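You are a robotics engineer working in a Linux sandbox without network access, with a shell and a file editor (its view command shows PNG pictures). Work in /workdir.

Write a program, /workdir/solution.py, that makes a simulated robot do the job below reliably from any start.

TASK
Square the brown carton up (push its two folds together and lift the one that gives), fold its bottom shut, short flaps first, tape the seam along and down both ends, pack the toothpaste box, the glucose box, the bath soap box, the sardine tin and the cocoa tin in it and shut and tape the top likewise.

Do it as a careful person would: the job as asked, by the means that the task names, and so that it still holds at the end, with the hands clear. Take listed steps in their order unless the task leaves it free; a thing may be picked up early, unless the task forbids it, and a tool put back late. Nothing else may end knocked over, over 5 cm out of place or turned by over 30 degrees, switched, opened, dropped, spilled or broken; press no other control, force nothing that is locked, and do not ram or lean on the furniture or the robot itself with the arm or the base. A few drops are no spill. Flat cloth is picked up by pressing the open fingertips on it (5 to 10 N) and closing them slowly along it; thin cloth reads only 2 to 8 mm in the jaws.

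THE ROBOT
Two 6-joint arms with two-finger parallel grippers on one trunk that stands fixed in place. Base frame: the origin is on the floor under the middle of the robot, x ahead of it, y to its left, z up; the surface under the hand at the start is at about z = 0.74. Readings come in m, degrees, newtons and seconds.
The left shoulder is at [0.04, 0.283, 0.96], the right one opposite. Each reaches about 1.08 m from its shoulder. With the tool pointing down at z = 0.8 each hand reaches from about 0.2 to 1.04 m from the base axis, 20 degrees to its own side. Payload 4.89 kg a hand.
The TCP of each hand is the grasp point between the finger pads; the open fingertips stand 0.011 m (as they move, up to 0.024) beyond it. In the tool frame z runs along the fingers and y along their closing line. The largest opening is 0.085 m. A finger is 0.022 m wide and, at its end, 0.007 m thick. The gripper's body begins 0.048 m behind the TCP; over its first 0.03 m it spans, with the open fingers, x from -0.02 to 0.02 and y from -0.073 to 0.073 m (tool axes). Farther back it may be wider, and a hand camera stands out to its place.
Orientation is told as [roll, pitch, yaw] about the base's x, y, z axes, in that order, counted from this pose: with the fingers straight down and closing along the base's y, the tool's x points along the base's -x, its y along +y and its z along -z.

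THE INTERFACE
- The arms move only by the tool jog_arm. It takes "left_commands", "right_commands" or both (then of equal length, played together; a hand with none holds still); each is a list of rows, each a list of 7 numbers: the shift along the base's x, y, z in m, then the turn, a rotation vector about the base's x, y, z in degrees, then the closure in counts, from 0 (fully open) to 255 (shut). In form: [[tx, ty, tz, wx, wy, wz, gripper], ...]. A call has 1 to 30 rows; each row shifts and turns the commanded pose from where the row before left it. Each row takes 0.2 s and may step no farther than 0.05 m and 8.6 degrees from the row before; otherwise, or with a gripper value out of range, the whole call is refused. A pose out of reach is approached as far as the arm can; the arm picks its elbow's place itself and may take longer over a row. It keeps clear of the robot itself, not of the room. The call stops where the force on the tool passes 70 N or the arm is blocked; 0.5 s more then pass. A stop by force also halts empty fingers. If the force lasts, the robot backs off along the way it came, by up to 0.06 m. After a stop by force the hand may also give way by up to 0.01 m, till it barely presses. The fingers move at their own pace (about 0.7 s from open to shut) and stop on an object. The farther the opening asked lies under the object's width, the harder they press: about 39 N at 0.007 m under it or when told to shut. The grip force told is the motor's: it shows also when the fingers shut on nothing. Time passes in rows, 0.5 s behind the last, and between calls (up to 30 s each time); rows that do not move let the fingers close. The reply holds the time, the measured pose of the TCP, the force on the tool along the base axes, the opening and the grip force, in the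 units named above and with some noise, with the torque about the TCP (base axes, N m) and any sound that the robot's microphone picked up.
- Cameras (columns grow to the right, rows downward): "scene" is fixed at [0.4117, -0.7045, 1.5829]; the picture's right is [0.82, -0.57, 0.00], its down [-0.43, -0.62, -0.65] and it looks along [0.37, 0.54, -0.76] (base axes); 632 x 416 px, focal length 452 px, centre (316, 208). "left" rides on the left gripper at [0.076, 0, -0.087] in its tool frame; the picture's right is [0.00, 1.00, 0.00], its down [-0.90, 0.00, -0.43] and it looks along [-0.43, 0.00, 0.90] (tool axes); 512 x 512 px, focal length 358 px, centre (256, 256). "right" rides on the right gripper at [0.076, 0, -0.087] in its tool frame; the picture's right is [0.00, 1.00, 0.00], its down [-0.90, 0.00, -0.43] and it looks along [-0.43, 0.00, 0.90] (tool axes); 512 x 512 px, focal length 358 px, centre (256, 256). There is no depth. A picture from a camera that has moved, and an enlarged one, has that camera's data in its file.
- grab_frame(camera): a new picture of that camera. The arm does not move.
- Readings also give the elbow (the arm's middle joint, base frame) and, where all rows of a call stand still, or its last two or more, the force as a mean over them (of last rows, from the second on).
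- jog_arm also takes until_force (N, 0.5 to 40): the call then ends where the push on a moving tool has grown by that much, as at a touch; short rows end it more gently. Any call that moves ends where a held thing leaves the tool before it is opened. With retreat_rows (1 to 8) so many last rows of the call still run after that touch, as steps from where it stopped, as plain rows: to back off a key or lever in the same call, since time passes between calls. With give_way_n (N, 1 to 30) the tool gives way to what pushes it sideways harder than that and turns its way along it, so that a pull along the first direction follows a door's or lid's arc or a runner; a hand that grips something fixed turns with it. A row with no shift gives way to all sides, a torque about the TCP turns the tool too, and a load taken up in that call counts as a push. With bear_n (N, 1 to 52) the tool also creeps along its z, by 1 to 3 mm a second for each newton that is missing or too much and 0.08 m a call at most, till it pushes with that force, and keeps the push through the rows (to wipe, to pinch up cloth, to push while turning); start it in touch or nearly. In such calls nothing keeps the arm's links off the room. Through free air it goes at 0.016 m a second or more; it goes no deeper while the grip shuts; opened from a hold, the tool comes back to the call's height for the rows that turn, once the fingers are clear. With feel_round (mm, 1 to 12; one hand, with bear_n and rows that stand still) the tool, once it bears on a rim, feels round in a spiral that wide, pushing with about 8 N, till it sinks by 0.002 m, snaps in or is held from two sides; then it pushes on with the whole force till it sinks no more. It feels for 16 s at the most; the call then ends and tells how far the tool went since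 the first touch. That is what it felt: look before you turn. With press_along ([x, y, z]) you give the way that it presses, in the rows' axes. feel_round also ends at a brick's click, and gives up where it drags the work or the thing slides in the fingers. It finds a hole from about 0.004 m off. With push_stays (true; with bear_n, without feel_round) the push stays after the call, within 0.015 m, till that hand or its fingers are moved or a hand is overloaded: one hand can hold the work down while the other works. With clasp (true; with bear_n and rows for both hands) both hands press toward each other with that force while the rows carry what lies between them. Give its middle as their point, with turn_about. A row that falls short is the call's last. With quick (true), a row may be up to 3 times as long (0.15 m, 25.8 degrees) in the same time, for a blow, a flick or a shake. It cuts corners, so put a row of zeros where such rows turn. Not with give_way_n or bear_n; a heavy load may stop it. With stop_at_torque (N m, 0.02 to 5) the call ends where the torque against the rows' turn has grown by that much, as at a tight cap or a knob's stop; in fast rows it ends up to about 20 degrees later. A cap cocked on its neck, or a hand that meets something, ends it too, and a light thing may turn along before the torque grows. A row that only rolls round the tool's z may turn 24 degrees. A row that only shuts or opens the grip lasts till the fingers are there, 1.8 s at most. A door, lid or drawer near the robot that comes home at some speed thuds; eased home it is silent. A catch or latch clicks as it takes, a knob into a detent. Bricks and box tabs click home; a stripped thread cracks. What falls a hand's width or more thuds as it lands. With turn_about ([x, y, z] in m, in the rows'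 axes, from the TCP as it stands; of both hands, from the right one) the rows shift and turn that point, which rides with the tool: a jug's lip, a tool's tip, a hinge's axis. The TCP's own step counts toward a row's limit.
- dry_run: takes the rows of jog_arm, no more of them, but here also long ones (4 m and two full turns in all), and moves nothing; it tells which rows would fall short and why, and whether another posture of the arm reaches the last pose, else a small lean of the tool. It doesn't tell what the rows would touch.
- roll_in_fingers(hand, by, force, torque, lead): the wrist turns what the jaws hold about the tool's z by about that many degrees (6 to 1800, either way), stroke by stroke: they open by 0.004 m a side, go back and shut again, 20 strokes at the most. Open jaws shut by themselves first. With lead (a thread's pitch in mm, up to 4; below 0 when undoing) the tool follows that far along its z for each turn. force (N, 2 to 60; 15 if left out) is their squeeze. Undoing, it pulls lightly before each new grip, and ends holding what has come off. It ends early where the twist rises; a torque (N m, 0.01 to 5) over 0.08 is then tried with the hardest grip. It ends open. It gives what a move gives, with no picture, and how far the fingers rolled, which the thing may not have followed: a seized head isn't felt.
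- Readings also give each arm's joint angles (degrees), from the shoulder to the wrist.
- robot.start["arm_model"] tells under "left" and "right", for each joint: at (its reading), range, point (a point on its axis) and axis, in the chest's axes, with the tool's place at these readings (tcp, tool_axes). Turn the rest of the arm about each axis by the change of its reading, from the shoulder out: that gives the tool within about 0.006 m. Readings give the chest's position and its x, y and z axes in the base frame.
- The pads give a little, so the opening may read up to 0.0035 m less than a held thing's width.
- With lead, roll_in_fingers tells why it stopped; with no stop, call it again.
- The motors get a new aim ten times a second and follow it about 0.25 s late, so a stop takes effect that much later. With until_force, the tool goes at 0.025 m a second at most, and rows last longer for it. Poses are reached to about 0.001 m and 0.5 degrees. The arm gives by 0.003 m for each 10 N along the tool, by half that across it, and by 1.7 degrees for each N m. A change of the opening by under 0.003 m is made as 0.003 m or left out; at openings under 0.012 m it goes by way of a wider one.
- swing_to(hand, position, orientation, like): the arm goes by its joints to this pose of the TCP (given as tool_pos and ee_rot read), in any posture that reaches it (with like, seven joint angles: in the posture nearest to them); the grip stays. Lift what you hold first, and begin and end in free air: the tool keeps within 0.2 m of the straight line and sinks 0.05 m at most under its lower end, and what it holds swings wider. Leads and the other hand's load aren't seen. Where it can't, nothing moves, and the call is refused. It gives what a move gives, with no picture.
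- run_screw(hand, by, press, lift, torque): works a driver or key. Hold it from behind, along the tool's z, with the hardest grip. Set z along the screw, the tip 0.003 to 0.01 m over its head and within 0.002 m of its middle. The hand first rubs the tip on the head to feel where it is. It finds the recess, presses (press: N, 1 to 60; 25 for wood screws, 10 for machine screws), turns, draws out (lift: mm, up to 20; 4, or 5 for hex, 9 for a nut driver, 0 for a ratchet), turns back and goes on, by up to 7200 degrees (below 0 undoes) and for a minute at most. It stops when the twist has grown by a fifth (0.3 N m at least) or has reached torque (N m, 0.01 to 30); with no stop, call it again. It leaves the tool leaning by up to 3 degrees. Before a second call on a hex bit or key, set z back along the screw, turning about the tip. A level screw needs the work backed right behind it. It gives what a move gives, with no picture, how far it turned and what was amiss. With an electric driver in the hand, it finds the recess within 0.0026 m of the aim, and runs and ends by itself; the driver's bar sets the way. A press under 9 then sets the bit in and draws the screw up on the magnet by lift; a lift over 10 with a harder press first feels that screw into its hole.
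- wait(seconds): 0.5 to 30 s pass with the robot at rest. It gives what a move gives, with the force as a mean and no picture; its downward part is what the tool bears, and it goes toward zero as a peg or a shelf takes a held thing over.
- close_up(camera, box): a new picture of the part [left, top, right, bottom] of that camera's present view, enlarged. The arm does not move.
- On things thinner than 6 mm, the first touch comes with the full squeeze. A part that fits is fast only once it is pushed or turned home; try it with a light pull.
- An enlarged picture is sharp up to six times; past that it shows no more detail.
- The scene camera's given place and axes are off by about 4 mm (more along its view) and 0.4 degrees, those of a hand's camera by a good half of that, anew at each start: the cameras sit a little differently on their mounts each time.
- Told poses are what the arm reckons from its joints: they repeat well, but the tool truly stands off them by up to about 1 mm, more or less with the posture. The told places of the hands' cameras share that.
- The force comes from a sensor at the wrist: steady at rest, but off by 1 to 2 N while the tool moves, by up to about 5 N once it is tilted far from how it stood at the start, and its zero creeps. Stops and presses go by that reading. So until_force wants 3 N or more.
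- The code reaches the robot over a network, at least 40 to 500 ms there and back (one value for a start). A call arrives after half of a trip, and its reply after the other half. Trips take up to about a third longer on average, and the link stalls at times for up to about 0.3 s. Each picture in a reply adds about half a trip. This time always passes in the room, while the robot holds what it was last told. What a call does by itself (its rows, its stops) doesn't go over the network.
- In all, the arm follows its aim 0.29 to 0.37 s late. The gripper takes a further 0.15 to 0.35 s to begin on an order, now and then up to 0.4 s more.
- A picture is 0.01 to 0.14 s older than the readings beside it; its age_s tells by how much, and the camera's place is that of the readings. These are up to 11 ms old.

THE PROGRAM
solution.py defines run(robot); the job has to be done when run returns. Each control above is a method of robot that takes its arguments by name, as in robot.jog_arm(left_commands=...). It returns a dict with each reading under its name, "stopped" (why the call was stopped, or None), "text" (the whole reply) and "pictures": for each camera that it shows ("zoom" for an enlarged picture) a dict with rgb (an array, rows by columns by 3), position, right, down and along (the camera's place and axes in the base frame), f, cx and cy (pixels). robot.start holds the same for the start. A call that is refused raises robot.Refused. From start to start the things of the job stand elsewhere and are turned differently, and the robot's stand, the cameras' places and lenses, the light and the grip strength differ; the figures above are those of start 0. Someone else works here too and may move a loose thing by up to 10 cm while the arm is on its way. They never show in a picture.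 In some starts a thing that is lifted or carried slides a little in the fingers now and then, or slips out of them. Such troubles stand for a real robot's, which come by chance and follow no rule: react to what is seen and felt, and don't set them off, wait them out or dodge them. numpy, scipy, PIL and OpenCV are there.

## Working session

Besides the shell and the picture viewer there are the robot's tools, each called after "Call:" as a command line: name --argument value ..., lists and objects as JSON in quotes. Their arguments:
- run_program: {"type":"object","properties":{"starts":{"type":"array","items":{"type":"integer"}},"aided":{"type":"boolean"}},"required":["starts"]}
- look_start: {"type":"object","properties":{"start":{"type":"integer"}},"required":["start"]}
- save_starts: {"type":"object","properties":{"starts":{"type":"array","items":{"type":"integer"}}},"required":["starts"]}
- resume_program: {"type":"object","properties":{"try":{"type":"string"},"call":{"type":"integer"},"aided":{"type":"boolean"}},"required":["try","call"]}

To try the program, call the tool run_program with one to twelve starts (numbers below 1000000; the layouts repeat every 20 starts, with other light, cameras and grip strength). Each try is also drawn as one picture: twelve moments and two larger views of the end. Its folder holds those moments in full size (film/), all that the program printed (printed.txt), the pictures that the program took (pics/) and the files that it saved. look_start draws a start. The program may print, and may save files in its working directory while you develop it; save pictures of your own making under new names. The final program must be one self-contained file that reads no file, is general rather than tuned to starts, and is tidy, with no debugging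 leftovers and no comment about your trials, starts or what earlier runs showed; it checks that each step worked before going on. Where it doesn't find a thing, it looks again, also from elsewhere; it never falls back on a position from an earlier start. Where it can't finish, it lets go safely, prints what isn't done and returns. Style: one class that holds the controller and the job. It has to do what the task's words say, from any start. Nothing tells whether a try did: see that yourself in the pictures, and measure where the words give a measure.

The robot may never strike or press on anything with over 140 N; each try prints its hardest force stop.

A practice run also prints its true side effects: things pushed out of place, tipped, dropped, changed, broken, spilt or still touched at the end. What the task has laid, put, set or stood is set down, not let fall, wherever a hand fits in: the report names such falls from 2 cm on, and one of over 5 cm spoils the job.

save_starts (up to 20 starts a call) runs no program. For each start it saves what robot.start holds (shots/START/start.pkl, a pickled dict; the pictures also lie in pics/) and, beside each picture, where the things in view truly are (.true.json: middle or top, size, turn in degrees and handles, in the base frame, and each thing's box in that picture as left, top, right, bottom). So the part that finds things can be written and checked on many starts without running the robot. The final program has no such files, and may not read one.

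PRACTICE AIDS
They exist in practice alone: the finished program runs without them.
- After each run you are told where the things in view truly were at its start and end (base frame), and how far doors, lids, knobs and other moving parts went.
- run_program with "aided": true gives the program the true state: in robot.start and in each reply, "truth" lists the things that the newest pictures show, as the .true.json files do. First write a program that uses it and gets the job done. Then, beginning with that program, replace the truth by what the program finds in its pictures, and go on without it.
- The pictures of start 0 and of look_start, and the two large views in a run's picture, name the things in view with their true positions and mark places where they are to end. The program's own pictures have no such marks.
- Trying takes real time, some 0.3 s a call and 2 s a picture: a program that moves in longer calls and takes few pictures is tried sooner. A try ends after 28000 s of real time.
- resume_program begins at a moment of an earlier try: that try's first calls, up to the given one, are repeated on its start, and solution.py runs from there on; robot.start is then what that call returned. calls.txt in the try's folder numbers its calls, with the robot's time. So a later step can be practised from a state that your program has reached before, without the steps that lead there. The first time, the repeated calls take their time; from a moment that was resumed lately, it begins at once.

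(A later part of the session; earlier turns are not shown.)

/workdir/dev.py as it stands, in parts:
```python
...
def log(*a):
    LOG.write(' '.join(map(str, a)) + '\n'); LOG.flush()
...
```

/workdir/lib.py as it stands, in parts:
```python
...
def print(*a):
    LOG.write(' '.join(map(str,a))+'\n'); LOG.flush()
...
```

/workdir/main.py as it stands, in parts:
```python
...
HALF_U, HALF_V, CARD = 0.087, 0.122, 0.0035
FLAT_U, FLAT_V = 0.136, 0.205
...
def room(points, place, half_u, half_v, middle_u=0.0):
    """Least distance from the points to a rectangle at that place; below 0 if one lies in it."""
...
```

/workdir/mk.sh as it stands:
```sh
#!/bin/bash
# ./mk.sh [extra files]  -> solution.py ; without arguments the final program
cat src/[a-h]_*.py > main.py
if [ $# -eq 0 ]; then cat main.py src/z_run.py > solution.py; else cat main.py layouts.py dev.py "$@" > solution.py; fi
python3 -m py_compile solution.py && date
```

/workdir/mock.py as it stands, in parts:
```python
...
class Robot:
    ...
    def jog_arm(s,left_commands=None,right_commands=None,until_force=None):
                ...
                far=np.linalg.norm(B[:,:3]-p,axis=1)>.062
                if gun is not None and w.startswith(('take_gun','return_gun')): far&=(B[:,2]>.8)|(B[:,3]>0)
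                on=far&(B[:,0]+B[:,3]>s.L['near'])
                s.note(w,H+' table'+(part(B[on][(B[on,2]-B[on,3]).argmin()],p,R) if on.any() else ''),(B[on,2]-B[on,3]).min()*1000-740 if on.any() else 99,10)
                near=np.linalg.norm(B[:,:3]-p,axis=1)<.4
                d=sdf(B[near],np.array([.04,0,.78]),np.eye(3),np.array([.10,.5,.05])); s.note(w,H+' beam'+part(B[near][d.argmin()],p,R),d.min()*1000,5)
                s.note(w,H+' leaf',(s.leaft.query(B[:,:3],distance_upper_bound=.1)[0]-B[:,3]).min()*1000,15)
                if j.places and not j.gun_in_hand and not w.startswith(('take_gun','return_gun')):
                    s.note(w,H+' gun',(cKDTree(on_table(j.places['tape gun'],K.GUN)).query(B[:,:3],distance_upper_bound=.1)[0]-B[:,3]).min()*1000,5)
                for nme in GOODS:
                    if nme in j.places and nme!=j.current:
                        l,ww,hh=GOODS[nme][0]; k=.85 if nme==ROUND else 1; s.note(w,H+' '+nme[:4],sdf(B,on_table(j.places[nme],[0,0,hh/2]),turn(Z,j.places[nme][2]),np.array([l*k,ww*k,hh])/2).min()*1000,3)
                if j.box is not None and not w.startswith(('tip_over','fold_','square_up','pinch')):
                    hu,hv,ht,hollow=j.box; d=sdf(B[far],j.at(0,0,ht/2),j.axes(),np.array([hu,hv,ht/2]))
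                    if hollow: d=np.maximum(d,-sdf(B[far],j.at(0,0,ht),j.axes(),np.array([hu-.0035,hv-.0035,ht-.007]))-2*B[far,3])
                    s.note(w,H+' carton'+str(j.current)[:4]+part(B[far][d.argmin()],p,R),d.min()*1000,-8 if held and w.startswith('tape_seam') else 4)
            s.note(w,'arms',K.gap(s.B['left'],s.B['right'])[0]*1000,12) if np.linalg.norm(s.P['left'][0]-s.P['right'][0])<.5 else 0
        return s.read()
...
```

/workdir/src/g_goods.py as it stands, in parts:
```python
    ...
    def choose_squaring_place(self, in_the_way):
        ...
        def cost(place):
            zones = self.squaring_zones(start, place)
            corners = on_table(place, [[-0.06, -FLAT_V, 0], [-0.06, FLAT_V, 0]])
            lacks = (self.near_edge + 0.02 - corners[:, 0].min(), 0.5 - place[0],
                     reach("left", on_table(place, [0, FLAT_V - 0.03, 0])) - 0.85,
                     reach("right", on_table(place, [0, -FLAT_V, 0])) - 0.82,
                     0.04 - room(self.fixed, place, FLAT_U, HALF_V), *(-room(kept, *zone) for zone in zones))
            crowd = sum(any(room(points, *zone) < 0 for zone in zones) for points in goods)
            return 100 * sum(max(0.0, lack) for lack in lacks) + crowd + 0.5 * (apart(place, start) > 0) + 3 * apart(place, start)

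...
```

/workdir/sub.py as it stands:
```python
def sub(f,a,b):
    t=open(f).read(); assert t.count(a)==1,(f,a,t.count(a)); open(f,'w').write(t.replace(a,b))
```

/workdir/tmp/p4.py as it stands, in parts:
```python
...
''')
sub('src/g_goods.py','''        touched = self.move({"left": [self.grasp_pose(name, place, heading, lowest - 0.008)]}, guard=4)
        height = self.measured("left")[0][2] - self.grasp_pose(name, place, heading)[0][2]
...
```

```bash
cd /workdir; for s in 44 45 48 49; do echo == $s; grep -E "MISHAP|  tape |##|STOP" runs/027_start$s/log.txt | grep -v "as much as was asked" | cut -c1-260 | grep -vE "heard: (a )?rip" | head -40; done; cat lg.sh
```

```text
== 44
25 [40] square_up:650 R(622,-413,765) F(0.3,-0.7,0.3) w38 STOP row 6 (right hand): the force on the tool changed by as much as   C(590,-114,742)y6t0 lw=2
48 [82] tip_over:730 L(531,-80,879) F(-1.3,4.3,-1.1) w85 R(626,-340,879) F(2.0,-0.7,1.3) w85 STOP row 5 (right hand): the force on the tool changed by as much as   
135 [235] tape_seam:967 L(613,-108,954) F(-0.7,1.0,19.0) w0 R(482,-8,1027) F(1.1,-1.0,-8.5) w22 M1.06 g35 ## heard: snap bbf=90 C(493,-246,876)y21t90 fbf=90 lbf=90 rbf=90
140 [255] return_gun:899 R(578,-596,781) F(1.3,-1.8,-3.4) w22 M0.36 g35 STOP row 1 (right hand): the force on the tool changed by as much as   btf=2 C(495,-244,876)y21t90 fbf=90 lbf=90 rbf=90
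   tape [0.52 0.55 0.58 0.58 0.64 0.68 0.73 0.78 0.78 0.75 0.67 0.7 ] [0.67 0.7  0.69 0.72] [0.68 0.62 0.61 0.59]
154 [284] tip_over:730 L(531,-80,832) F(-1.4,3.0,-1.5) w85 R(626,-340,833) F(1.9,-0.1,1.4) w85 STOP row 5 (right hand): the force on the tool changed by as much as   bbf=90 C(577,-210,916)y20t180 fbf=90 lbf=90 rbf=90
165 [304] tip_over:730 L(532,-79,796) F(-1.0,3.9,-0.4) w85 R(626,-340,796) F(1.9,-0.3,1.9) w85 STOP row 5 (left hand): the force on the tool changed by as much as w  bbf=90 C(657,-181,792)y20t90 fbf=90 lbf=90 rbf=90
181 [340] lower_good:1091 L(606,-232,773) F(1.0,1.7,0.7) w40 STOP row 5 (left hand): the force on the tool changed by as much as w  bbf=90 C(658,-181,792)y20t90 fbf=90 lbf=90
194 [373] lower_good:1091 L(581,-166,774) F(1.0,0.7,-1.9) w50 STOP row 5 (left hand): the force on the tool changed by as much as w  bbf=90 C(658,-181,792)y20t90 fbf=90 lbf=90
207 [405] lower_good:1091 L(605,-231,809) F(0.0,0.0,0.0) w52 STOP row 5 (left hand): the force on the tool changed by as much as w  bbf=90 C(658,-181,792)y20t90 fbf=90 lbf=90 rbf=90
208 [406] lower_good:1091 L(605,-230,809) F(0.8,-0.4,0.5) w52 STOP row 1 (left hand): the force on the tool changed by as much as w  bbf=90 C(658,-181,792)y20t90 fbf=90 lbf=90 rbf=90
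221 [437] lower_good:1091 L(581,-163,813) F(0.7,0.6,-2.0) w56 STOP row 5 (left hand): the force on the tool changed by as much as w  bbf=90 C(658,-181,792)y20t90 fbf=90 lbf=90
222 [438] lower_good:1091 L(581,-163,813) F(-0.1,0.4,-0.8) w56 STOP row 1 (left hand): the force on the tool changed by as much as w  bbf=90 C(658,-181,792)y20t90 fbf=90 lbf=90
235 [473] lower_good:1091 L(606,-294,787) F(-0.4,1.0,1.5) w53 STOP row 5 (left hand): the force on the tool changed by as much as w  bbf=90 C(658,-181,792)y20t90 fbf=90 lbf=90
286 [574] roll:917 L(539,-106,868) F(-1.5,2.0,17.5) w36 R(661,-498,886) F(4.6,-8.9,-8.4) w22 M0.86 g35 ## heard: snap, rip bbf=90 btf=90 C(655,-185,792)y20t90 fbf=90 ftf=90 lbf=90 ltf=90
322 [626] roll:917 L(616,-113,870) F(-1.0,-2.6,18.1) w0 R(469,32,908) F(-0.4,2.5,-5.3) w22 M1.00 g35 ## heard: snap, rip bbf=90 btf=90 C(657,-186,792)y21t90 fbf=90 ftf=90 lbf=90 ltf=90 rtf=90
323 [628] tape_seam:967 L(616,-113,870) F(-1.7,-2.5,18.6) w0 R(483,-8,945) F(0.5,-1.6,-8.0) w22 M0.86 g35 ## heard: snap bbf=90 btf=90 C(657,-186,792)y21t90 fbf=90 ftf=90 lbf=90 ltf=90 rtf=90
328 [648] return_gun:899 R(579,-597,781) F(0.5,-1.5,-4.0) w22 M0.32 g35 STOP row 1 (right hand): the force on the tool changed by as much as   bbf=90 btf=90 C(657,-186,792)y21t90 ltf=90 rbf=90 rtf=90
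   tape [0.49 0.49 0.54 0.59 0.62 0.65 0.72 0.75 0.77 0.78 0.72 0.69] [0.58 0.59 0.59 0.34] [0.64 0.61 0.57 0.56]
== 45
12 [20] square_up:650 R(576,-376,764) F(-0.1,-0.1,-0.3) w38 STOP row 6 (right hand): the force on the tool changed by as much as   C(605,-77,742)y-5t0 lw=2
35 [60] tip_over:730 L(546,-70,882) F(-0.2,-1.1,-1.3) w85 R(642,-330,883) F(1.0,-0.9,-2.8) w85 STOP row 4 (left hand): the force on the tool changed by as much as w  
119 [204] tape_seam:967 L(624,-105,954) F(0.4,-3.6,16.1) w0 R(489,-4,1028) F(-1.4,0.3,-1.6) w22 M0.71 g40 ## heard: snap bbf=90 C(510,-243,876)y23t90 fbf=90 lbf=90 rbf=90
123 [218] return_gun:897 R(703,-587,1070) F(-0.2,0.1,-1.0) w0 STOP row 17 (right hand): the held thing left the tool; the commanded ## heard: thud bbf=90 C(512,-241,876)y23t90 fbf=90 lbf=90 rbf=90
   MISHAP RuntimeError('stopped in row 17 (right hand): the held thing left the tool; the commanded pose is now the measured one')
140 [244] return_gun:899 R(698,-572,780) F(0.1,-1.2,-1.8) w22 M0.30 g40 STOP row 1 (right hand): the force on the tool changed by as much as   C(512,-241,876)y23t90 fbf=90 lbf=90 rbf=90
   tape [0.62 0.64 0.67 0.7  0.69 0.76 0.76 0.8  0.83 0.78 0.74 0.72] [0.71 0.66 0.67 0.7 ] [0.57 0.55 0.54 0.54]
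154 [272] tip_over:730 L(547,-70,833) F(0.4,-1.0,-1.2) w85 R(642,-330,834) F(1.7,0.0,-2.1) w85 STOP row 4 (right hand): the force on the tool changed by as much as   bbf=90 C(592,-200,916)y20t180 fbf=90 lbf=90 rbf=90
165 [290] tip_over:730 L(547,-70,796) F(0.1,-1.1,-0.6) w85 R(640,-331,797) F(0.4,0.1,-1.9) w85 STOP row 5 (left hand): the force on the tool changed by as much as w  bbf=90 C(672,-172,792)y20t90 fbf=90 lbf=90 rbf=90
181 [327] lower_good:1091 L(618,-223,778) F(0.3,0.4,-2.3) w40 STOP row 5 (left hand): the force on the tool changed by as much as w  bbf=90 C(672,-172,792)y20t90 fbf=90 lbf=90 rbf=90
194 [359] lower_good:1091 L(596,-154,774) F(0.0,-0.5,-1.9) w50 STOP row 5 (left hand): the force on the tool changed by as much as w  bbf=90 C(672,-172,792)y20t90 fbf=90 lbf=90 rbf=90
207 [389] lower_good:1091 L(618,-221,808) F(1.0,-0.6,-0.2) w52 STOP row 5 (left hand): the force on the tool changed by as much as w  bbf=90 C(672,-172,792)y20t90 fbf=90 lbf=90 rbf=90
208 [390] lower_good:1091 L(618,-221,808) F(0.3,-0.5,0.0) w52 STOP row 1 (left hand): the force on the tool changed by as much as w  bbf=90 C(672,-172,792)y20t90 fbf=90 lbf=90 rbf=90
221 [421] lower_good:1091 L(595,-153,820) F(0.5,0.4,-2.5) w56 STOP row 5 (left hand): the force on the tool changed by as much as w  bbf=90 C(672,-172,792)y20t90 fbf=90 lbf=90 rbf=90
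222 [422] lower_good:1091 L(595,-153,813) F(0.1,0.3,-2.4) w56 STOP row 1 (left hand): the force on the tool changed by as much as w  bbf=90 C(672,-172,792)y20t90 fbf=90 lbf=90 rbf=90
223 [423] lower_good:1091 L(595,-154,813) F(0.0,0.9,-1.1) w56 STOP row 1 (left hand): the force on the tool changed by as much as w  bbf=90 C(672,-172,792)y20t90 fbf=90 lbf=90 rbf=90
236 [455] lower_good:1091 L(618,-285,788) F(0.1,0.4,0.1) w54 STOP row 5 (left hand): the force on the tool changed by as much as w  bbf=90 C(672,-172,792)y20t90 fbf=90 lbf=90 rbf=90
287 [553] roll:917 L(554,-97,868) F(0.8,0.6,15.9) w36 R(675,-490,886) F(3.4,-5.7,-2.6) w22 M0.74 g40 ## heard: snap, rip bbf=90 btf=90 C(668,-176,792)y20t90 fbf=90 ftf=90 lbf=90 ltf=90
322 [600] roll:917 L(627,-104,870) F(-2.4,-1.6,16.5) w0 R(480,42,909) F(-1.6,4.7,1.3) w22 M1.08 g40 ## heard: snap, rip bbf=90 btf=90 C(668,-176,792)y20t90 fbf=90 ftf=90 lbf=90 ltf=90 rtf=90
323 [602] tape_seam:967 L(627,-104,870) F(-2.6,-0.7,17.2) w0 R(495,1,945) F(-0.3,0.7,-1.4) w22 M0.82 g40 ## heard: snap bbf=90 btf=90 C(668,-176,792)y20t90 fbf=90 ftf=90 lbf=90 ltf=90 rtf=90
328 [622] return_gun:899 R(700,-571,781) F(-0.3,-0.6,0.4) w22 M0.14 g40 STOP row 1 (right hand): the force on the tool changed by as much as   bbf=90 btf=90 C(668,-176,792)y20t90 ltf=90 rbf=90 rtf=90
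   tape [0.62 0.59 0.63 0.66 0.69 0.7  0.73 0.77 0.78 0.77 0.73 0.7 ] [0.69 0.69 0.67 0.68] [0.66 0.62 0.62 0.59]
== 48
14 [27] lower_good:1091 L(685,280,766) F(-0.5,0.5,0.1) w52 STOP row 1 (left hand): the force on the tool changed by as much as w  C(779,-161,742)y13t0 lw=2
36 [64] square_up:648 L(715,-11,769) F(-0.3,0.4,-1.1) w38 R(814,-448,771) F(-0.5,0.1,0.3) w38 STOP row 2 (right hand): the force on the tool changed by as much as   C(745,-145,742)y12t0 lw=2
   MISHAP RuntimeError('a hand met something beside the folds')
59 [103] square_up:648 L(716,-11,771) F(-0.5,0.2,-1.2) w39 R(813,-448,772) F(0.0,0.5,0.5) w39 STOP row 2 (right hand): the force on the tool changed by as much as   C(745,-145,742)y12t0 lw=2
   MISHAP RuntimeError('a hand met something beside the folds')
91 [159] square_up:650 R(776,-413,764) F(0.2,-0.4,0.4) w39 STOP row 6 (right hand): the force on the tool changed by as much as   C(705,-121,742)y13t0 lw=2
115 [205] tip_over:730 L(597,-20,879) F(-3.0,2.8,1.7) w85 R(691,-280,879) F(0.8,-1.7,-2.5) w85 STOP row 5 (left hand): the force on the tool changed by as much as w  
199 [365] tape_seam:967 L(679,-49,955) F(-1.5,2.2,19.7) w0 R(544,52,1029) F(1.3,3.7,-0.2) w22 M0.86 g24 ## heard: snap bbf=90 C(557,-188,876)y23t90 fbf=90 lbf=90 rbf=90
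204 [386] return_gun:899 R(700,-578,781) F(0.7,0.2,-0.5) w22 M0.29 g24 STOP row 1 (right hand): the force on the tool changed by as much as   bbf=90 C(559,-187,876)y23t90 lbf=90 rbf=90
   tape [0.62 0.63 0.65 0.66 0.68 0.68 0.71 0.74 0.76 0.73 0.69 0.7 ] [0.69 0.69 0.71 0.71] [0.75 0.69 0.69 0.65]
218 [418] tip_over:730 L(598,-21,831) F(-3.0,3.7,1.6) w85 R(691,-281,831) F(0.9,-2.4,-3.2) w85 STOP row 5 (left hand): the force on the tool changed by as much as w  bbf=90 C(642,-151,916)y20t180 fbf=90 lbf=90 rbf=90
229 [439] tip_over:730 L(597,-21,796) F(-3.2,4.6,0.8) w85 R(691,-281,796) F(0.4,-2.7,-2.9) w85 STOP row 5 (left hand): the force on the tool changed by as much as w  bbf=90 C(722,-122,794)y20t90 fbf=90 lbf=90 rbf=90
256 [498] lower_good:1091 L(671,-171,773) F(-0.3,-0.7,1.5) w40 STOP row 5 (left hand): the force on the tool changed by as much as w  bbf=90 C(722,-122,792)y20t90 fbf=90 lbf=90 rbf=90
269 [532] lower_good:1091 L(646,-103,773) F(-0.6,0.0,-2.0) w50 STOP row 5 (left hand): the force on the tool changed by as much as w  bbf=90 C(722,-122,792)y20t90 fbf=90 lbf=90
282 [566] lower_good:1091 L(670,-169,808) F(-0.1,0.2,0.6) w52 STOP row 5 (left hand): the force on the tool changed by as much as w  bbf=90 C(722,-122,792)y20t90 fbf=90 lbf=90 rbf=90
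283 [568] lower_good:1091 L(670,-168,808) F(-0.3,0.7,0.7) w52 STOP row 1 (left hand): the force on the tool changed by as much as w  bbf=90 C(722,-122,792)y20t90 fbf=90 lbf=90 rbf=90
296 [601] lower_good:1091 L(645,-102,813) F(0.2,-0.7,0.3) w56 STOP row 5 (left hand): the force on the tool changed by as much as w  bbf=90 C(722,-122,792)y20t90 fbf=90 lbf=90 rbf=90
297 [602] lower_good:1091 L(645,-102,813) F(0.3,-0.7,0.4) w56 STOP row 1 (left hand): the force on the tool changed by as much as w  bbf=90 C(722,-122,792)y20t90 fbf=90 lbf=90 rbf=90
310 [639] lower_good:1091 L(671,-233,787) F(-1.6,0.6,2.2) w54 STOP row 5 (left hand): the force on the tool changed by as much as w  bbf=90 C(722,-122,792)y20t90 fbf=90 lbf=90
361 [747] roll:917 L(603,-46,868) F(0.7,-0.4,16.7) w37 R(733,-436,885) F(4.7,-4.0,-1.5) w22 M1.03 g24 ## heard: snap, rip bbf=90 btf=90 C(718,-123,792)y21t90 fbf=90 ftf=90 lbf=90 ltf=90
396 [802] roll:917 L(682,-50,870) F(-4.7,0.8,20.7) w0 R(529,94,909) F(-0.6,6.9,1.9) w22 M1.08 g24 ## heard: snap, rip bbf=90 btf=90 C(719,-123,792)y21t90 fbf=90 ftf=90 lbf=90 ltf=90 rtf=90
397 [805] tape_seam:967 L(682,-50,870) F(-4.3,1.5,21.1) w0 R(544,54,945) F(1.9,2.1,-0.4) w22 M0.86 g24 ## heard: snap bbf=90 btf=90 C(719,-123,792)y21t90 fbf=90 ftf=90 lbf=90 ltf=90 rtf=90
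402 [825] return_gun:899 R(700,-578,781) F(1.1,1.2,-0.8) w22 M0.32 g24 STOP row 1 (right hand): the force on the tool changed by as much as   bbf=90 btf=90 C(719,-123,792)y21t90 ltf=90 rbf=90 rtf=90
   tape [0.61 0.59 0.63 0.65 0.67 0.69 0.71 0.73 0.73 0.73 0.7  0.69] [0.68 0.66 0.65 0.68] [0.6  0.57 0.57 0.59]
== 49
25 [45] square_up:650 R(617,-423,765) F(0.0,-1.0,0.3) w39 STOP row 6 (right hand): the force on the tool changed by as much as   C(567,-127,742)y10t0 lw=2
48 [91] tip_over:730 L(552,-70,880) F(0.7,0.0,1.5) w85 R(645,-329,881) F(-1.0,-0.8,2.9) w85 STOP row 5 (left hand): the force on the tool changed by as much as w  
70 [145] fold_flaps:806 L(559,-94,981) F(2.9,-4.1,7.3) w45 R(608,-318,958) F(-1.3,0.4,4.1) w18 STOP row 1 (left hand): the held thing left the tool; the commanded p  bbf=64 C(511,-231,877)y19t90 fbf=66 lbf=88 rbf=88
73 [152] fold_flaps:808 L(556,-94,957) F(1.9,-2.9,9.0) w35 STOP row 3 (left hand): the held thing left the tool; the commanded p  bbf=86 C(510,-232,876)y19t90 fbf=86 lbf=90 rbf=90
127 [251] tape_seam:967 L(637,-102,954) F(0.6,0.0,19.4) w0 R(503,11,1027) F(2.2,1.5,-4.9) w22 M0.45 g35 ## heard: snap bbf=90 C(511,-230,876)y19t90 fbf=90 lbf=90 rbf=90
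132 [272] return_gun:899 R(659,-564,781) F(0.4,-1.1,-2.3) w22 M0.21 g35 STOP row 1 (right hand): the force on the tool changed by as much as   btf=2 C(514,-230,876)y20t90 fbf=90 lbf=90 rbf=90
   tape [0.58 0.58 0.63 0.64 0.66 0.69 0.72 0.76 0.76 0.71 0.65 0.67] [0.63 0.64 0.69 0.67] [0.7  0.68 0.67 0.65]
146 [304] tip_over:730 L(552,-70,830) F(0.6,-0.2,1.4) w85 R(646,-329,833) F(-1.2,-1.6,3.4) w85 STOP row 5 (right hand): the force on the tool changed by as much as   bbf=90 C(597,-201,915)y20t180 fbf=90 lbf=90 rbf=90
157 [325] tip_over:730 L(552,-70,796) F(1.1,-0.4,1.0) w85 R(646,-329,797) F(-1.5,-1.6,2.8) w85 STOP row 5 (right hand): the force on the tool changed by as much as   bbf=90 C(677,-171,793)y20t90 fbf=90 lbf=90 rbf=90
173 [364] lower_good:1091 L(624,-219,773) F(-0.5,-1.0,1.1) w40 STOP row 5 (left hand): the force on the tool changed by as much as w  bbf=90 C(677,-171,792)y20t90 fbf=90 lbf=90 rbf=90
186 [399] lower_good:1091 L(599,-151,774) F(-0.3,-0.4,-0.7) w50 STOP row 5 (left hand): the force on the tool changed by as much as w  bbf=90 C(677,-171,792)y20t90 fbf=90 lbf=90 rbf=90
199 [432] lower_good:1091 L(623,-217,808) F(0.7,-0.4,0.5) w52 STOP row 5 (left hand): the force on the tool changed by as much as w  bbf=90 C(677,-171,792)y20t90 fbf=90 lbf=90 rbf=90
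200 [433] lower_good:1091 L(623,-217,808) F(0.1,-0.7,1.2) w52 STOP row 1 (left hand): the force on the tool changed by as much as w  bbf=90 C(677,-171,792)y20t90 fbf=90 lbf=90 rbf=90
213 [467] lower_good:1091 L(599,-150,818) F(-0.2,-0.6,-1.6) w56 STOP row 5 (left hand): the force on the tool changed by as much as w  bbf=90 C(677,-171,792)y20t90 fbf=90 lbf=90 rbf=90
214 [468] lower_good:1091 L(600,-150,814) F(0.3,-0.1,0.8) w56 STOP row 1 (left hand): the force on the tool changed by as much as w  bbf=90 C(677,-171,792)y20t90 fbf=90 lbf=90 rbf=90
215 [470] lower_good:1091 L(600,-150,814) F(0.6,-0.2,0.5) w56 STOP row 1 (left hand): the force on the tool changed by as much as w  bbf=90 C(677,-171,792)y20t90 fbf=90 lbf=90 rbf=90
228 [507] lower_good:1091 L(623,-281,787) F(0.8,-1.6,1.5) w53 STOP row 5 (left hand): the force on the tool changed by as much as w  bbf=90 C(677,-171,792)y20t90 fbf=90 lbf=90 rbf=90
250 [562] fold_flaps:806 L(560,-92,897) F(2.6,-3.2,5.7) w43 R(608,-317,874) F(-1.8,0.2,4.0) w18 STOP row 1 (left hand): the held thing left the tool; the commanded p  btf=68 C(673,-173,792)y20t90 ftf=62 lbf=90 ltf=88 rbf=90 rtf=88
278 [619] roll:917 L(557,-93,868) F(0.6,-2.1,20.5) w34 R(679,-488,886) F(5.7,-7.8,-4.1) w22 M0.94 g35 ## heard: snap, rip bbf=90 btf=90 C(673,-174,792)y20t90 fbf=90 ftf=90 lbf=90 ltf=90
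309 [671] roll:917 L(635,-102,870) F(-1.7,-1.9,18.5) w0 R(486,48,909) F(1.1,5.7,-1.5) w22 M0.75 g35 ## heard: snap, rip bbf=90 btf=90 C(675,-174,792)y20t90 fbf=90 ftf=90 lbf=90 ltf=90 rtf=90
312 [677] tape_seam:970 L(635,-102,870) F(-1.8,-1.3,18.2) w0 R(497,19,989) F(4.1,-1.1,-5.2) w22 M0.41 g35 ## heard: snap bbf=90 btf=90 C(675,-174,792)y20t90 fbf=90 ftf=90 lbf=90 ltf=90 rtf=90
316 [696] return_gun:899 R(661,-565,781) F(2.0,-1.0,-2.2) w22 M0.34 g35 STOP row 1 (right hand): the force on the tool changed by as much as   bbf=90 btf=90 C(675,-174,792)y20t90 ltf=90 rbf=90 rtf=90
   tape [0.57 0.54 0.57 0.63 0.65 0.69 0.71 0.74 0.76 0.75 0.72 0.69] [0.67 0.63 0.65 0.67] [0.64 0.6  0.59 0.56]
#!/bin/bash
# lg.sh RUN START from to
awk -v a=${3:-0} -v b=${4:-9999} '{ if ($1 ~ /^[0-9]+$/ && $2 ~ /^\[/) n=$1; if (n>=a && n<=b && $0 !~ /^  (File|  [a-z~^]|  +[~^])|^Traceback/) print }' runs/$1_start$2/log.txt | grep -v "^    [a-z ~^]" | cut -c1-${W:-210}
```

View /workdir/runs/027_start48/film.png

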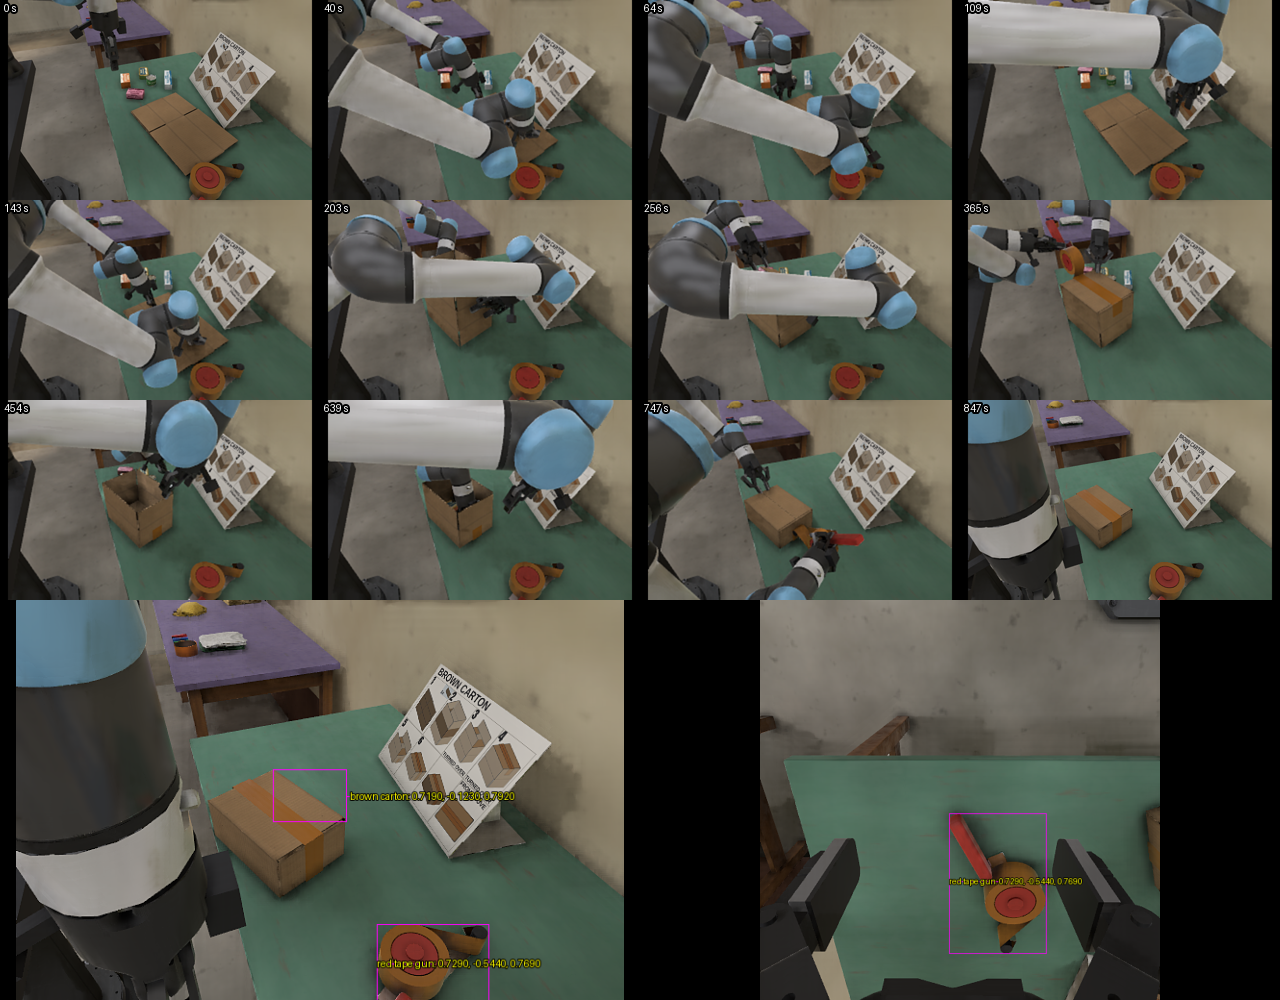

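```bash
cd /workdir; cat > sm.sh <<'E'
#!/bin/bash
# sm.sh RUN : short summary of each start's log
for d in runs/$1_start*; do echo "== $d"; grep -E "MISHAP|Traceback|out of reach|leant|thud|would meet" $d/log.txt | cut -c1-200 | head -12
grep -E "  tape \[" $d/log.txt | python3 -c "
import sys,re
for l in sys.stdin:
    g=[list(map(float,x.split())) for x in re.findall(r'\[(.*?)\]',l)]; print('   tape',min(g[0]),g[1][2:],g[2][2:],end='')
print()"
grep -E "^   hub" $d/log.txt | awk '{printf "%s ",$NF} END{print ""}'
grep -E "^      [a-z]" $d/log.txt | tail -5 | tr -s ' ' | tr '\n' ';' | cut -c1-330; echo; done
E
chmod +x sm.sh; ./sm.sh 027; ./lg.sh 027 48 15 40 | cut -c1-170; ./lg.sh 027 45 120 141 | cut -c1-170
```

```text
== runs/027_start44
   tape 0.52 [0.69, 0.72] [0.61, 0.59]   tape 0.49 [0.59, 0.34] [0.57, 0.56]
0.0 0.0 0.1 0.0 0.0 0.1 
 toothpaste box (-1,-24,23) 0.7868359043088731 8; glucose box (19,45,27) -0.21316409569112693 0; bath soap box (19,-20,56) 0.7868359043088731 8; sardine tin (18,47,60) -0.21316409569112693 0; cocoa tin (1,-84,29) 58.78683590430887 0;

== runs/027_start45
123 [218] return_gun:897 R(703,-587,1070) F(-0.2,0.1,-1.0) w0 STOP row 17 (right hand): the held thing left the tool; the commanded ## heard: thud bbf=90 C(512,-241,876)y23t90 fbf=90 lbf=90 rbf=90
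   MISHAP RuntimeError('stopped in row 17 (right hand): the held thing left the tool; the commanded pose is now the measured one')
   tape 0.62 [0.67, 0.7] [0.54, 0.54]   tape 0.59 [0.67, 0.68] [0.62, 0.59]
0.0 0.0 0.2 0.0 0.0 0.0 0.0 0.4 
 toothpaste box (-3,-24,23) 0.050916069355366744 7; glucose box (20,46,27) 0.050916069355366744 0; bath soap box (21,-19,56) 0.050916069355366744 7; sardine tin (21,46,60) 0.050916069355366744 0; cocoa tin (-1,-84,29) 63.05091606935537 0;

== runs/027_start48
   MISHAP RuntimeError('a hand met something beside the folds')
   MISHAP RuntimeError('a hand met something beside the folds')
   tape 0.62 [0.71, 0.71] [0.69, 0.65]   tape 0.59 [0.65, 0.68] [0.57, 0.59]
0.0 0.0 -0.1 0.0 0.0 0.3 
 toothpaste box (0,-24,23) -0.15587119873451627 7; glucose box (20,47,27) -0.15587119873453048 0; bath soap box (21,-20,56) -0.15587119873453048 7; sardine tin (20,48,60) -0.15587119873451627 0; cocoa tin (0,-85,29) -16.155871198734516 0;

== runs/027_start49
   tape 0.58 [0.69, 0.67] [0.67, 0.65]   tape 0.54 [0.65, 0.67] [0.59, 0.56]
0.0 0.0 0.2 0.0 0.0 0.7 
 toothpaste box (-0,-24,23) 0.6619814265254149 7; glucose box (19,46,27) 0.6619814265254149 0; bath soap box (21,-21,56) 0.6619814265254149 7; sardine tin (19,46,60) -0.3380185734745851 0; cocoa tin (1,-85,29) -9.338018573474585 0;

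15 [28] lower_good:1098 L(685,280,766) F(-1.6,0.3,0.1) w60  C(779,-161,742)y13t0 lw=2
16 [30] move_good:1130 L(684,280,886) F(-1.3,0.4,-0.7) w60  C(779,-161,742)y13t0 lw=2
17 [34] find_carton:584 L(759,-82,940) F(-1.1,0.6,0.2) w85 R(837,-412,941) F(0.9,0.2,-0.2) w85  C(779,-161,742)y13t0 lw=2
   carton flat [ 0.7985 -0.2455 12.9387] q0.89 (0,-2,-0)
20 [40] slide_flat:632 L(761,-117,816) F(-1.1,0.4,0.0) w0 R(821,-377,816) F(1.0,0.4,1.1) w0  C(779,-161,742)y13t0 lw=2
21 [41] slide_flat:633 L(760,-117,783) F(-0.6,0.4,0.0) w0 R(820,-378,783) F(0.9,0.5,1.2) w0  C(779,-161,742)y13t0 lw=2
22 [42] press:479 L(760,-117,781) F(-0.2,0.0,0.4) w0 R(820,-378,781) F(1.2,0.1,1.1) w0  C(779,-161,742)y13t0 lw=2
23 [43] press:479 L(760,-117,779) F(-0.4,-0.2,0.0) w0 R(821,-378,779) F(1.2,0.5,1.6) w0  C(779,-161,742)y13t0 lw=2
24 [44] press:479 L(761,-117,778) F(-0.5,0.1,1.8) w0 R(821,-378,779) F(0.6,0.8,4.8) w0  C(779,-161,743)y13t0 lw=2
25 [46] press:479 L(760,-117,777) F(-0.2,0.1,3.5) w0 R(821,-378,779) F(-0.2,1.5,7.0) w0  C(779,-161,742)y13t0 lw=2
26 [47] press:479 L(760,-117,777) F(-0.4,0.1,3.6) w0 R(821,-378,779) F(0.1,1.2,7.3) w0  C(778,-161,742)y13t0 lw=2
27 [48] press:479 L(760,-117,776) F(-0.5,0.5,4.5) w0 R(821,-378,779) F(-0.1,1.1,7.7) w0  C(778,-161,742)y13t0 lw=2
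28 [49] press:479 L(760,-117,776) F(-0.6,0.6,5.0) w0 R(821,-378,779) F(0.0,1.4,7.6) w0  C(778,-161,742)y13t0 lw=2
29 [50] press:479 L(760,-117,776) F(-2.9,1.7,6.0) w0 R(821,-378,779) F(-0.3,1.4,7.5) w0  C(779,-161,742)y13t0 lw=2
30 [52] slide_flat:637 L(721,-98,776) F(1.4,-1.0,5.6) w0 R(782,-360,779) F(3.2,-0.8,5.9) w0  C(746,-146,742)y12t0 lw=2
31 [53] slide_flat:638 L(720,-98,825) F(-1.3,-0.2,-0.6) w0 R(781,-359,825) F(0.6,0.8,0.8) w0  C(745,-145,742)y12t0 lw=2
32 [57] find_carton:584 L(720,-61,941) F(-1.3,0.2,0.7) w85 R(798,-392,940) F(0.6,0.7,-0.3) w85  C(745,-145,742)y12t0 lw=2
   carton flat [ 0.7642 -0.2299 12.6848] q0.94 (1,-2,1)
35 [61] square_up:647 L(715,-12,814) F(-0.7,0.2,-0.6) w38 R(813,-448,815) F(-0.5,0.2,-0.1) w38  C(745,-145,742)y12t0 lw=2
36 [64] square_up:648 L(715,-11,769) F(-0.3,0.4,-1.1) w38 R(814,-448,771) F(-0.5,0.1,0.3) w38 STOP row 2 (right hand): the force on the tool changed by as much as   C(745
   MISHAP RuntimeError('a hand met something beside the folds')
37 [66] let_go:1230 L(715,-11,769) F(-0.4,0.5,-1.2) w38 R(814,-448,771) F(-0.4,0.6,0.4) w38  C(745,-145,742)y12t0 lw=2
38 [67] let_go:1239 L(715,-11,769) F(0.0,0.4,-1.1) w51 R(813,-449,771) F(0.0,0.1,-0.1) w51  C(745,-145,742)y12t0 lw=2
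39 [70] let_go:1240 L(715,-11,1009) F(-1.1,0.4,-0.6) w51 R(813,-449,1011) F(0.3,-0.2,-0.3) w51  C(745,-145,742)y12t0 lw=2
40 [72] find_carton:584 L(716,-15,1028) F(-1.0,1.2,0.5) w85 R(813,-444,1028) F(0.8,1.0,-0.4) w85  C(745,-145,742)y12t0 lw=2
   carton flat [ 0.7644 -0.2297 12.3334] q1.00 (1,-2,0)
120 [205] tape_seam:968 L(624,-105,954) F(0.9,-3.7,16.5) w0 R(483,8,1044) F(0.3,-2.1,-2.1) w22 M0.57 g39  bbf=90 C(510,-243,876)y23t90 fbf=90 lbf=90 rbf=90
121 [208] tape_seam:971 L(585,204,1086) F(0.3,-2.7,-1.4) w0  bbf=90 C(512,-241,876)y23t90 fbf=90 lbf=90 rbf=90
122 [215] return_gun:897 R(703,-586,1070) F(0.6,-0.4,-3.2) w22 M0.28 g40  bbf=90 C(512,-241,876)y23t90 fbf=90 lbf=90 rbf=90
123 [218] return_gun:897 R(703,-587,1070) F(-0.2,0.1,-1.0) w0 STOP row 17 (right hand): the held thing left the tool; the commanded ## heard: thud bbf=90 C(512,-241,876)y
   MISHAP RuntimeError('stopped in row 17 (right hand): the held thing left the tool; the commanded pose is now the measured one')
124 [220] let_go:1230 L(585,204,1085) F(0.0,-2.0,-0.8) w0 R(703,-587,1070) F(-0.5,0.3,-0.5) w0  bbf=90 C(512,-241,876)y23t90 fbf=90 lbf=90 rbf=90
125 [221] let_go:1239 L(585,204,1085) F(0.0,-2.0,-1.0) w11 R(703,-587,1070) F(-0.3,0.4,-0.8) w11  bbf=90 C(512,-241,876)y23t90 fbf=90 lbf=90 rbf=90
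126 [223] let_go:1240 L(595,223,1119) F(1.1,-1.6,-1.1) w11 R(707,-589,1110) F(0.1,0.4,-1.2) w11  bbf=90 C(512,-241,876)y23t90 fbf=90 lbf=90 rbf=90
127 [226] approach_gun:838 R(699,-572,901) F(0.6,-0.8,0.7) w60  bbf=90 C(512,-241,876)y23t90 fbf=90 rbf=90
   thing tape gun [ 0.715  -0.6459 37.5453]  q0.71 (2,-3,-0) on
129 [229] approach_gun:838 R(690,-683,900) F(0.3,-0.9,0.6) w60  C(512,-241,876)y23t90 lbf=90 rbf=90
   thing tape gun [ 0.7161 -0.6439 38.6291]  q0.94 (3,-1,1) on
131 [231] approach_gun:838 R(693,-681,900) F(0.1,-1.0,0.0) w60  C(512,-241,876)y23t90 lbf=90 rbf=90
   thing tape gun [ 0.7162 -0.6438 38.6917]  q0.94 (3,-1,1) on
133 [232] take_gun:851 R(692,-681,822) F(0.3,-0.9,0.7) w60  C(512,-241,876)y23t90 lbf=90 rbf=90
134 [235] take_gun:852 R(692,-682,780) F(-0.2,-0.9,0.8) w60  C(512,-241,876)y23t90 lbf=90 rbf=90
135 [236] take_gun:854 R(692,-682,780) F(0.9,-0.6,0.6) w22 M0.22 g39  C(512,-241,876)y23t90 lbf=90 rbf=90
   hub [0.4 2.2 4.7] sag 0.0
137 [239] take_gun:862 R(740,-643,903) F(-0.5,-0.8,-4.9) w22 M0.09 g40  C(512,-241,876)y23t90 lbf=90 rbf=90
   hub [0.3 2.2 4.7] sag 0.0
139 [242] return_gun:897 R(698,-572,800) F(0.4,-0.5,-3.6) w22 M0.34 g40  C(512,-241,876)y23t90 fbf=90 rbf=90
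140 [244] return_gun:899 R(698,-572,780) F(0.1,-1.2,-1.8) w22 M0.30 g40 STOP row 1 (right hand): the force on the tool changed by as much as   C(512,-241,876)y23t90 fbf=9
141 [246] return_gun:900 R(698,-572,780) F(-0.3,-0.7,0.9) w60  C(512,-241,876)y23t90 fbf=90 lbf=90 rbf=90
```

```bash
cd /workdir; python3 - <<'E'
from sub import sub
g='src/g_goods.py'
sub(g,'''                     0.04 - room(self.fixed, place, FLAT_U, HALF_V), *(-room(kept, *zone) for zone in zones))
''','''                     0.04 - room(self.fixed, place, FLAT_U, HALF_V), 0.01 - room(kept, place, 0.07, FLAT_V + 0.04),
                     *(-room(kept, *zone) for zone in zones))
''')
sub('mock.py',"distance_upper_bound=.1)[0]-B[:,3]).min()*1000,5)","distance_upper_bound=.1)[0]-B[:,3]).min()*1000,14)")
sub('mock.py',"np.array([l*k,ww*k,hh])/2).min()*1000,3)","np.array([l*k,ww*k,hh])/2).min()*1000,7)")
E
./mk.sh; OMP_NUM_THREADS=1 python3 mock.py | grep -v "^The carton" | cut -c1-200; cat geo.py | head -40; grep -n "def whole" -A28 ik.py
```

```text
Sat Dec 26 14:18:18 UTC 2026
0 t=616 calls=269 edge 0.51 work [ 0.645 -0.15 ] bath[0.03 0.04] coco[0.145 0.23 ] flat[-0.04   0.04   4.288] sard-drag[-0.106  0.075] lifts 8 23 3 6 0
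1 t=584 calls=252 edge 0.46 work [ 0.59 -0.2 ] flat[-0.02 -0.02  0.  ] gluc-drag[-0.044  0.026] lifts 3 11 18 0 7
2 t=596 calls=265 edge 0.36 work [ 0.56 -0.23] coco[-0.005  0.083] bath[0.037 0.208] gluc[0.032 0.045] lifts 2 4 3 18 3
3 t=585 calls=262 edge 0.36 work [ 0.575 -0.21 ] gluc[0.048 0.077] bath[-0.07   0.063] flat[-0.06  0.06  0.  ] lifts 0 2 23 4 4
4 t=556 calls=244 edge 0.36 work [ 0.575 -0.21 ] flat[-0.02  0.    0.  ] lifts 0 0 9 0 8
5 t=548 calls=238 edge 0.46 work [ 0.595 -0.2  ]  lifts 2 10 0 7 3
6 t=564 calls=244 edge 0.46 work [ 0.595 -0.2  ] toot-drag[-0.081  0.024] lifts 4 0 3 6 14
7 t=578 calls=252 edge 0.41 work [ 0.575 -0.21 ] gluc[-0.     0.097] bath-drag[-0.046  0.034] lifts 4 3 6 4 13
8 t=585 calls=258 edge 0.51 work [ 0.64 -0.15] bath[-0.091  0.241] flat[-0.06  0.04  0.  ] toot-drag[-0.021  0.117] lifts 4 2 9 8 0
9 t=541 calls=238 edge 0.46 work [ 0.595 -0.2  ]  lifts 13 3 7 5 5
10 t=545 calls=238 edge 0.37 work [ 0.575 -0.21 ]  lifts 5 8 7 0 14
11 t=579 calls=256 edge 0.51 work [ 0.64 -0.15] gluc[0.022 0.268] coco[0.173 0.03 ] lifts 7 14 0 13 4
12 t=570 calls=249 edge 0.46 work [ 0.595 -0.21 ] flat[ 0.     0.02  -4.675] toot-drag[-0.008  0.012] lifts 0 0 5 3 12
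13 t=551 calls=239 edge 0.42 work [ 0.575 -0.21 ]  lifts 6 0 5 5 14
14 t=542 calls=238 edge 0.41 work [ 0.56 -0.23]  lifts 5 3 5 2 16
15 t=619 calls=276 edge 0.46 work [ 0.595 -0.2  ] sard[-0.009  0.036] gluc[0.045 0.012] coco[0.116 0.148] flat[-0.02   0.02   8.466] toot-drag[-0.1    0.061] lifts 2 8 5 22 6
16 t=551 calls=238 edge 0.36 work [ 0.575 -0.21 ]  lifts 2 0 23 1 7
17 t=565 calls=244 edge 0.36 work [ 0.575 -0.21 ] flat[ 0.   -0.04  0.  ] lifts 0 8 10 0 11
18 t=602 calls=263 edge 0.46 work [ 0.595 -0.2  ] coco[0.007 0.266] gluc-drag[0.029 0.035] flat[-0.04   0.02  12.458] toot-drag[-0.044  0.146] lifts 11 4 3 16 11
19 t=545 calls=239 edge 0.36 work [ 0.575 -0.21 ]  lifts 2 0 20 0 13
flat square_up:648 L gluc 1 5@4
flat swing:672 L gluc 1 5@4
flat swing:672 L coco 1 2@16
start take_good:1077 L bath 1 5@2
top open take_good:1077 L coco 1 2@10
import numpy as np
from kin import *
from scipy.spatial import cKDTree
def boxpts(lo,hi,res=0.004):
    ax=[np.linspace(a,b,max(2,int(np.ceil((b-a)/res))+1)) for a,b in zip(lo,hi)]
    G=np.stack(np.meshgrid(*ax,indexing='ij'),-1); m=np.ones(G.shape[:3],bool); m[1:-1,1:-1,1:-1]=False
    return G[m]
def link(a,b,r,xw):
    a,b=np.array(a),np.array(b); d=unit(b-a); n=np.array([-d[1],d[0]]); L=np.linalg.norm(b-a)
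    o=[a+d*t+n*s for t in np.linspace(0,L,int(L/.004)+2) for s in(-r,r)]+[c+r*np.array([np.cos(t),np.sin(t)]) for c in(a,b) for t in np.linspace(0,6.28,10)]
    return np.array([[x,p[0],-p[1]] for p in o for x in np.linspace(-xw,xw,5)])
def tipext(w):
    s=(w/2+0.008-0.0125)/0.0572; return 0.011+0.0572*(np.sqrt(1-s*s)-0.747)*0.87
_c={}
def hand(w):
    w=round(w,3)
    if w in _c: return _c[w]
    e=tipext(w); f=w/0.085; y=w/2
    P={}
    P['pad']=boxpts([-.011,y,e-.0375],[.011,y+.007,e],.003)
    P['finger']=boxpts([-.008,y+.007,e-.04],[.008,y+.0125,e-.006],.003)
    a=np.radians(np.interp(f,[0,1],[-42,7])); top=np.array([.0306,.084])+.032*np.array([np.cos(a),np.sin(a)])
    bot=np.array([y+.025,.049-e]); inn=np.array([y+.008,.044-e])
    P['knuckle']=np.vstack([link(top,bot,.0065,.0135),link([.0306,.084],top,.0065,.008),link(bot,inn,.005,.0135)])
    P['inner']=link([.0125,.077],inn,.0065,.0195)
    P={k:np.vstack([v,v*[1,-1,1]]) for k,v in P.items()}
    P['palm']=np.vstack([boxpts([-.015,-.022,-.07],[.015,.022,-.048]),boxpts([-.015,-.043,-.1],[.015,.043,-.07])])
    P['base']=np.array([[.04*np.cos(t),.04*np.sin(t),-h] for t in np.linspace(0,6.28,40) for h in np.arange(.1,.29,.006)])
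    P['conn']=boxpts([-.054,-.0175,-.12],[-.03,.0175,-.083])
    P['cam']=np.vstack([boxpts([-.012,-.014,-.025],[.012,.014,0])@turn(Y,-25.5).T+[.076,0,-.087],boxpts([.04,-.005,-.125],[.07,.005,-.103])])
    names=np.concatenate([[k]*len(v) for k,v in P.items()]); _c[w]=(np.vstack(list(P.values())),names); return _c[w]
def world(p,R,w): P,n=hand(w); return P@R.T+p,n
def sdf(P,box):
    c,A,h=box; q=np.abs((P-c)@A)-h
def carton(c,ang,depth=0.187):
    """c: centre at the long hinge plane; ang: dict L,R,N,F in degrees"""
    B={}
    for k,w,half,dz,ln in(('L',Y,.122,-.004,.082),('R',-Y,.122,-.004,.082),('N',-X,.087,0,.12),('F',X,.087,0,.12)):
        a=np.radians(ang.get(k,0)); d=-w*np.sin(a)+Z*np.cos(a); n=w*np.cos(a)+Z*np.sin(a); t=np.cross(w,Z)
13:def whole(sg,p,R,w,gun=None):
14-    q,slack,S=ik(sg,p,R); P,n=world(p,R,w); P=P[::4]
15-    if gun is not None: P=np.vstack([P,gun[::2]])
16-    return q,slack,np.vstack([np.column_stack([P,np.zeros(len(P))]),S])
17-if __name__=='__main__':
18-    for h,sg in(('left',1),('right',-1)):
19-        a=Arm(h); p,R=np.array([.55,sg*.05,.9]),turn(Y,-30)@turn(X,-sg*25)@rpy(0,0,-sg*50); a.to(p,R); print(a.q,ik(sg,p,R)[:2])
```

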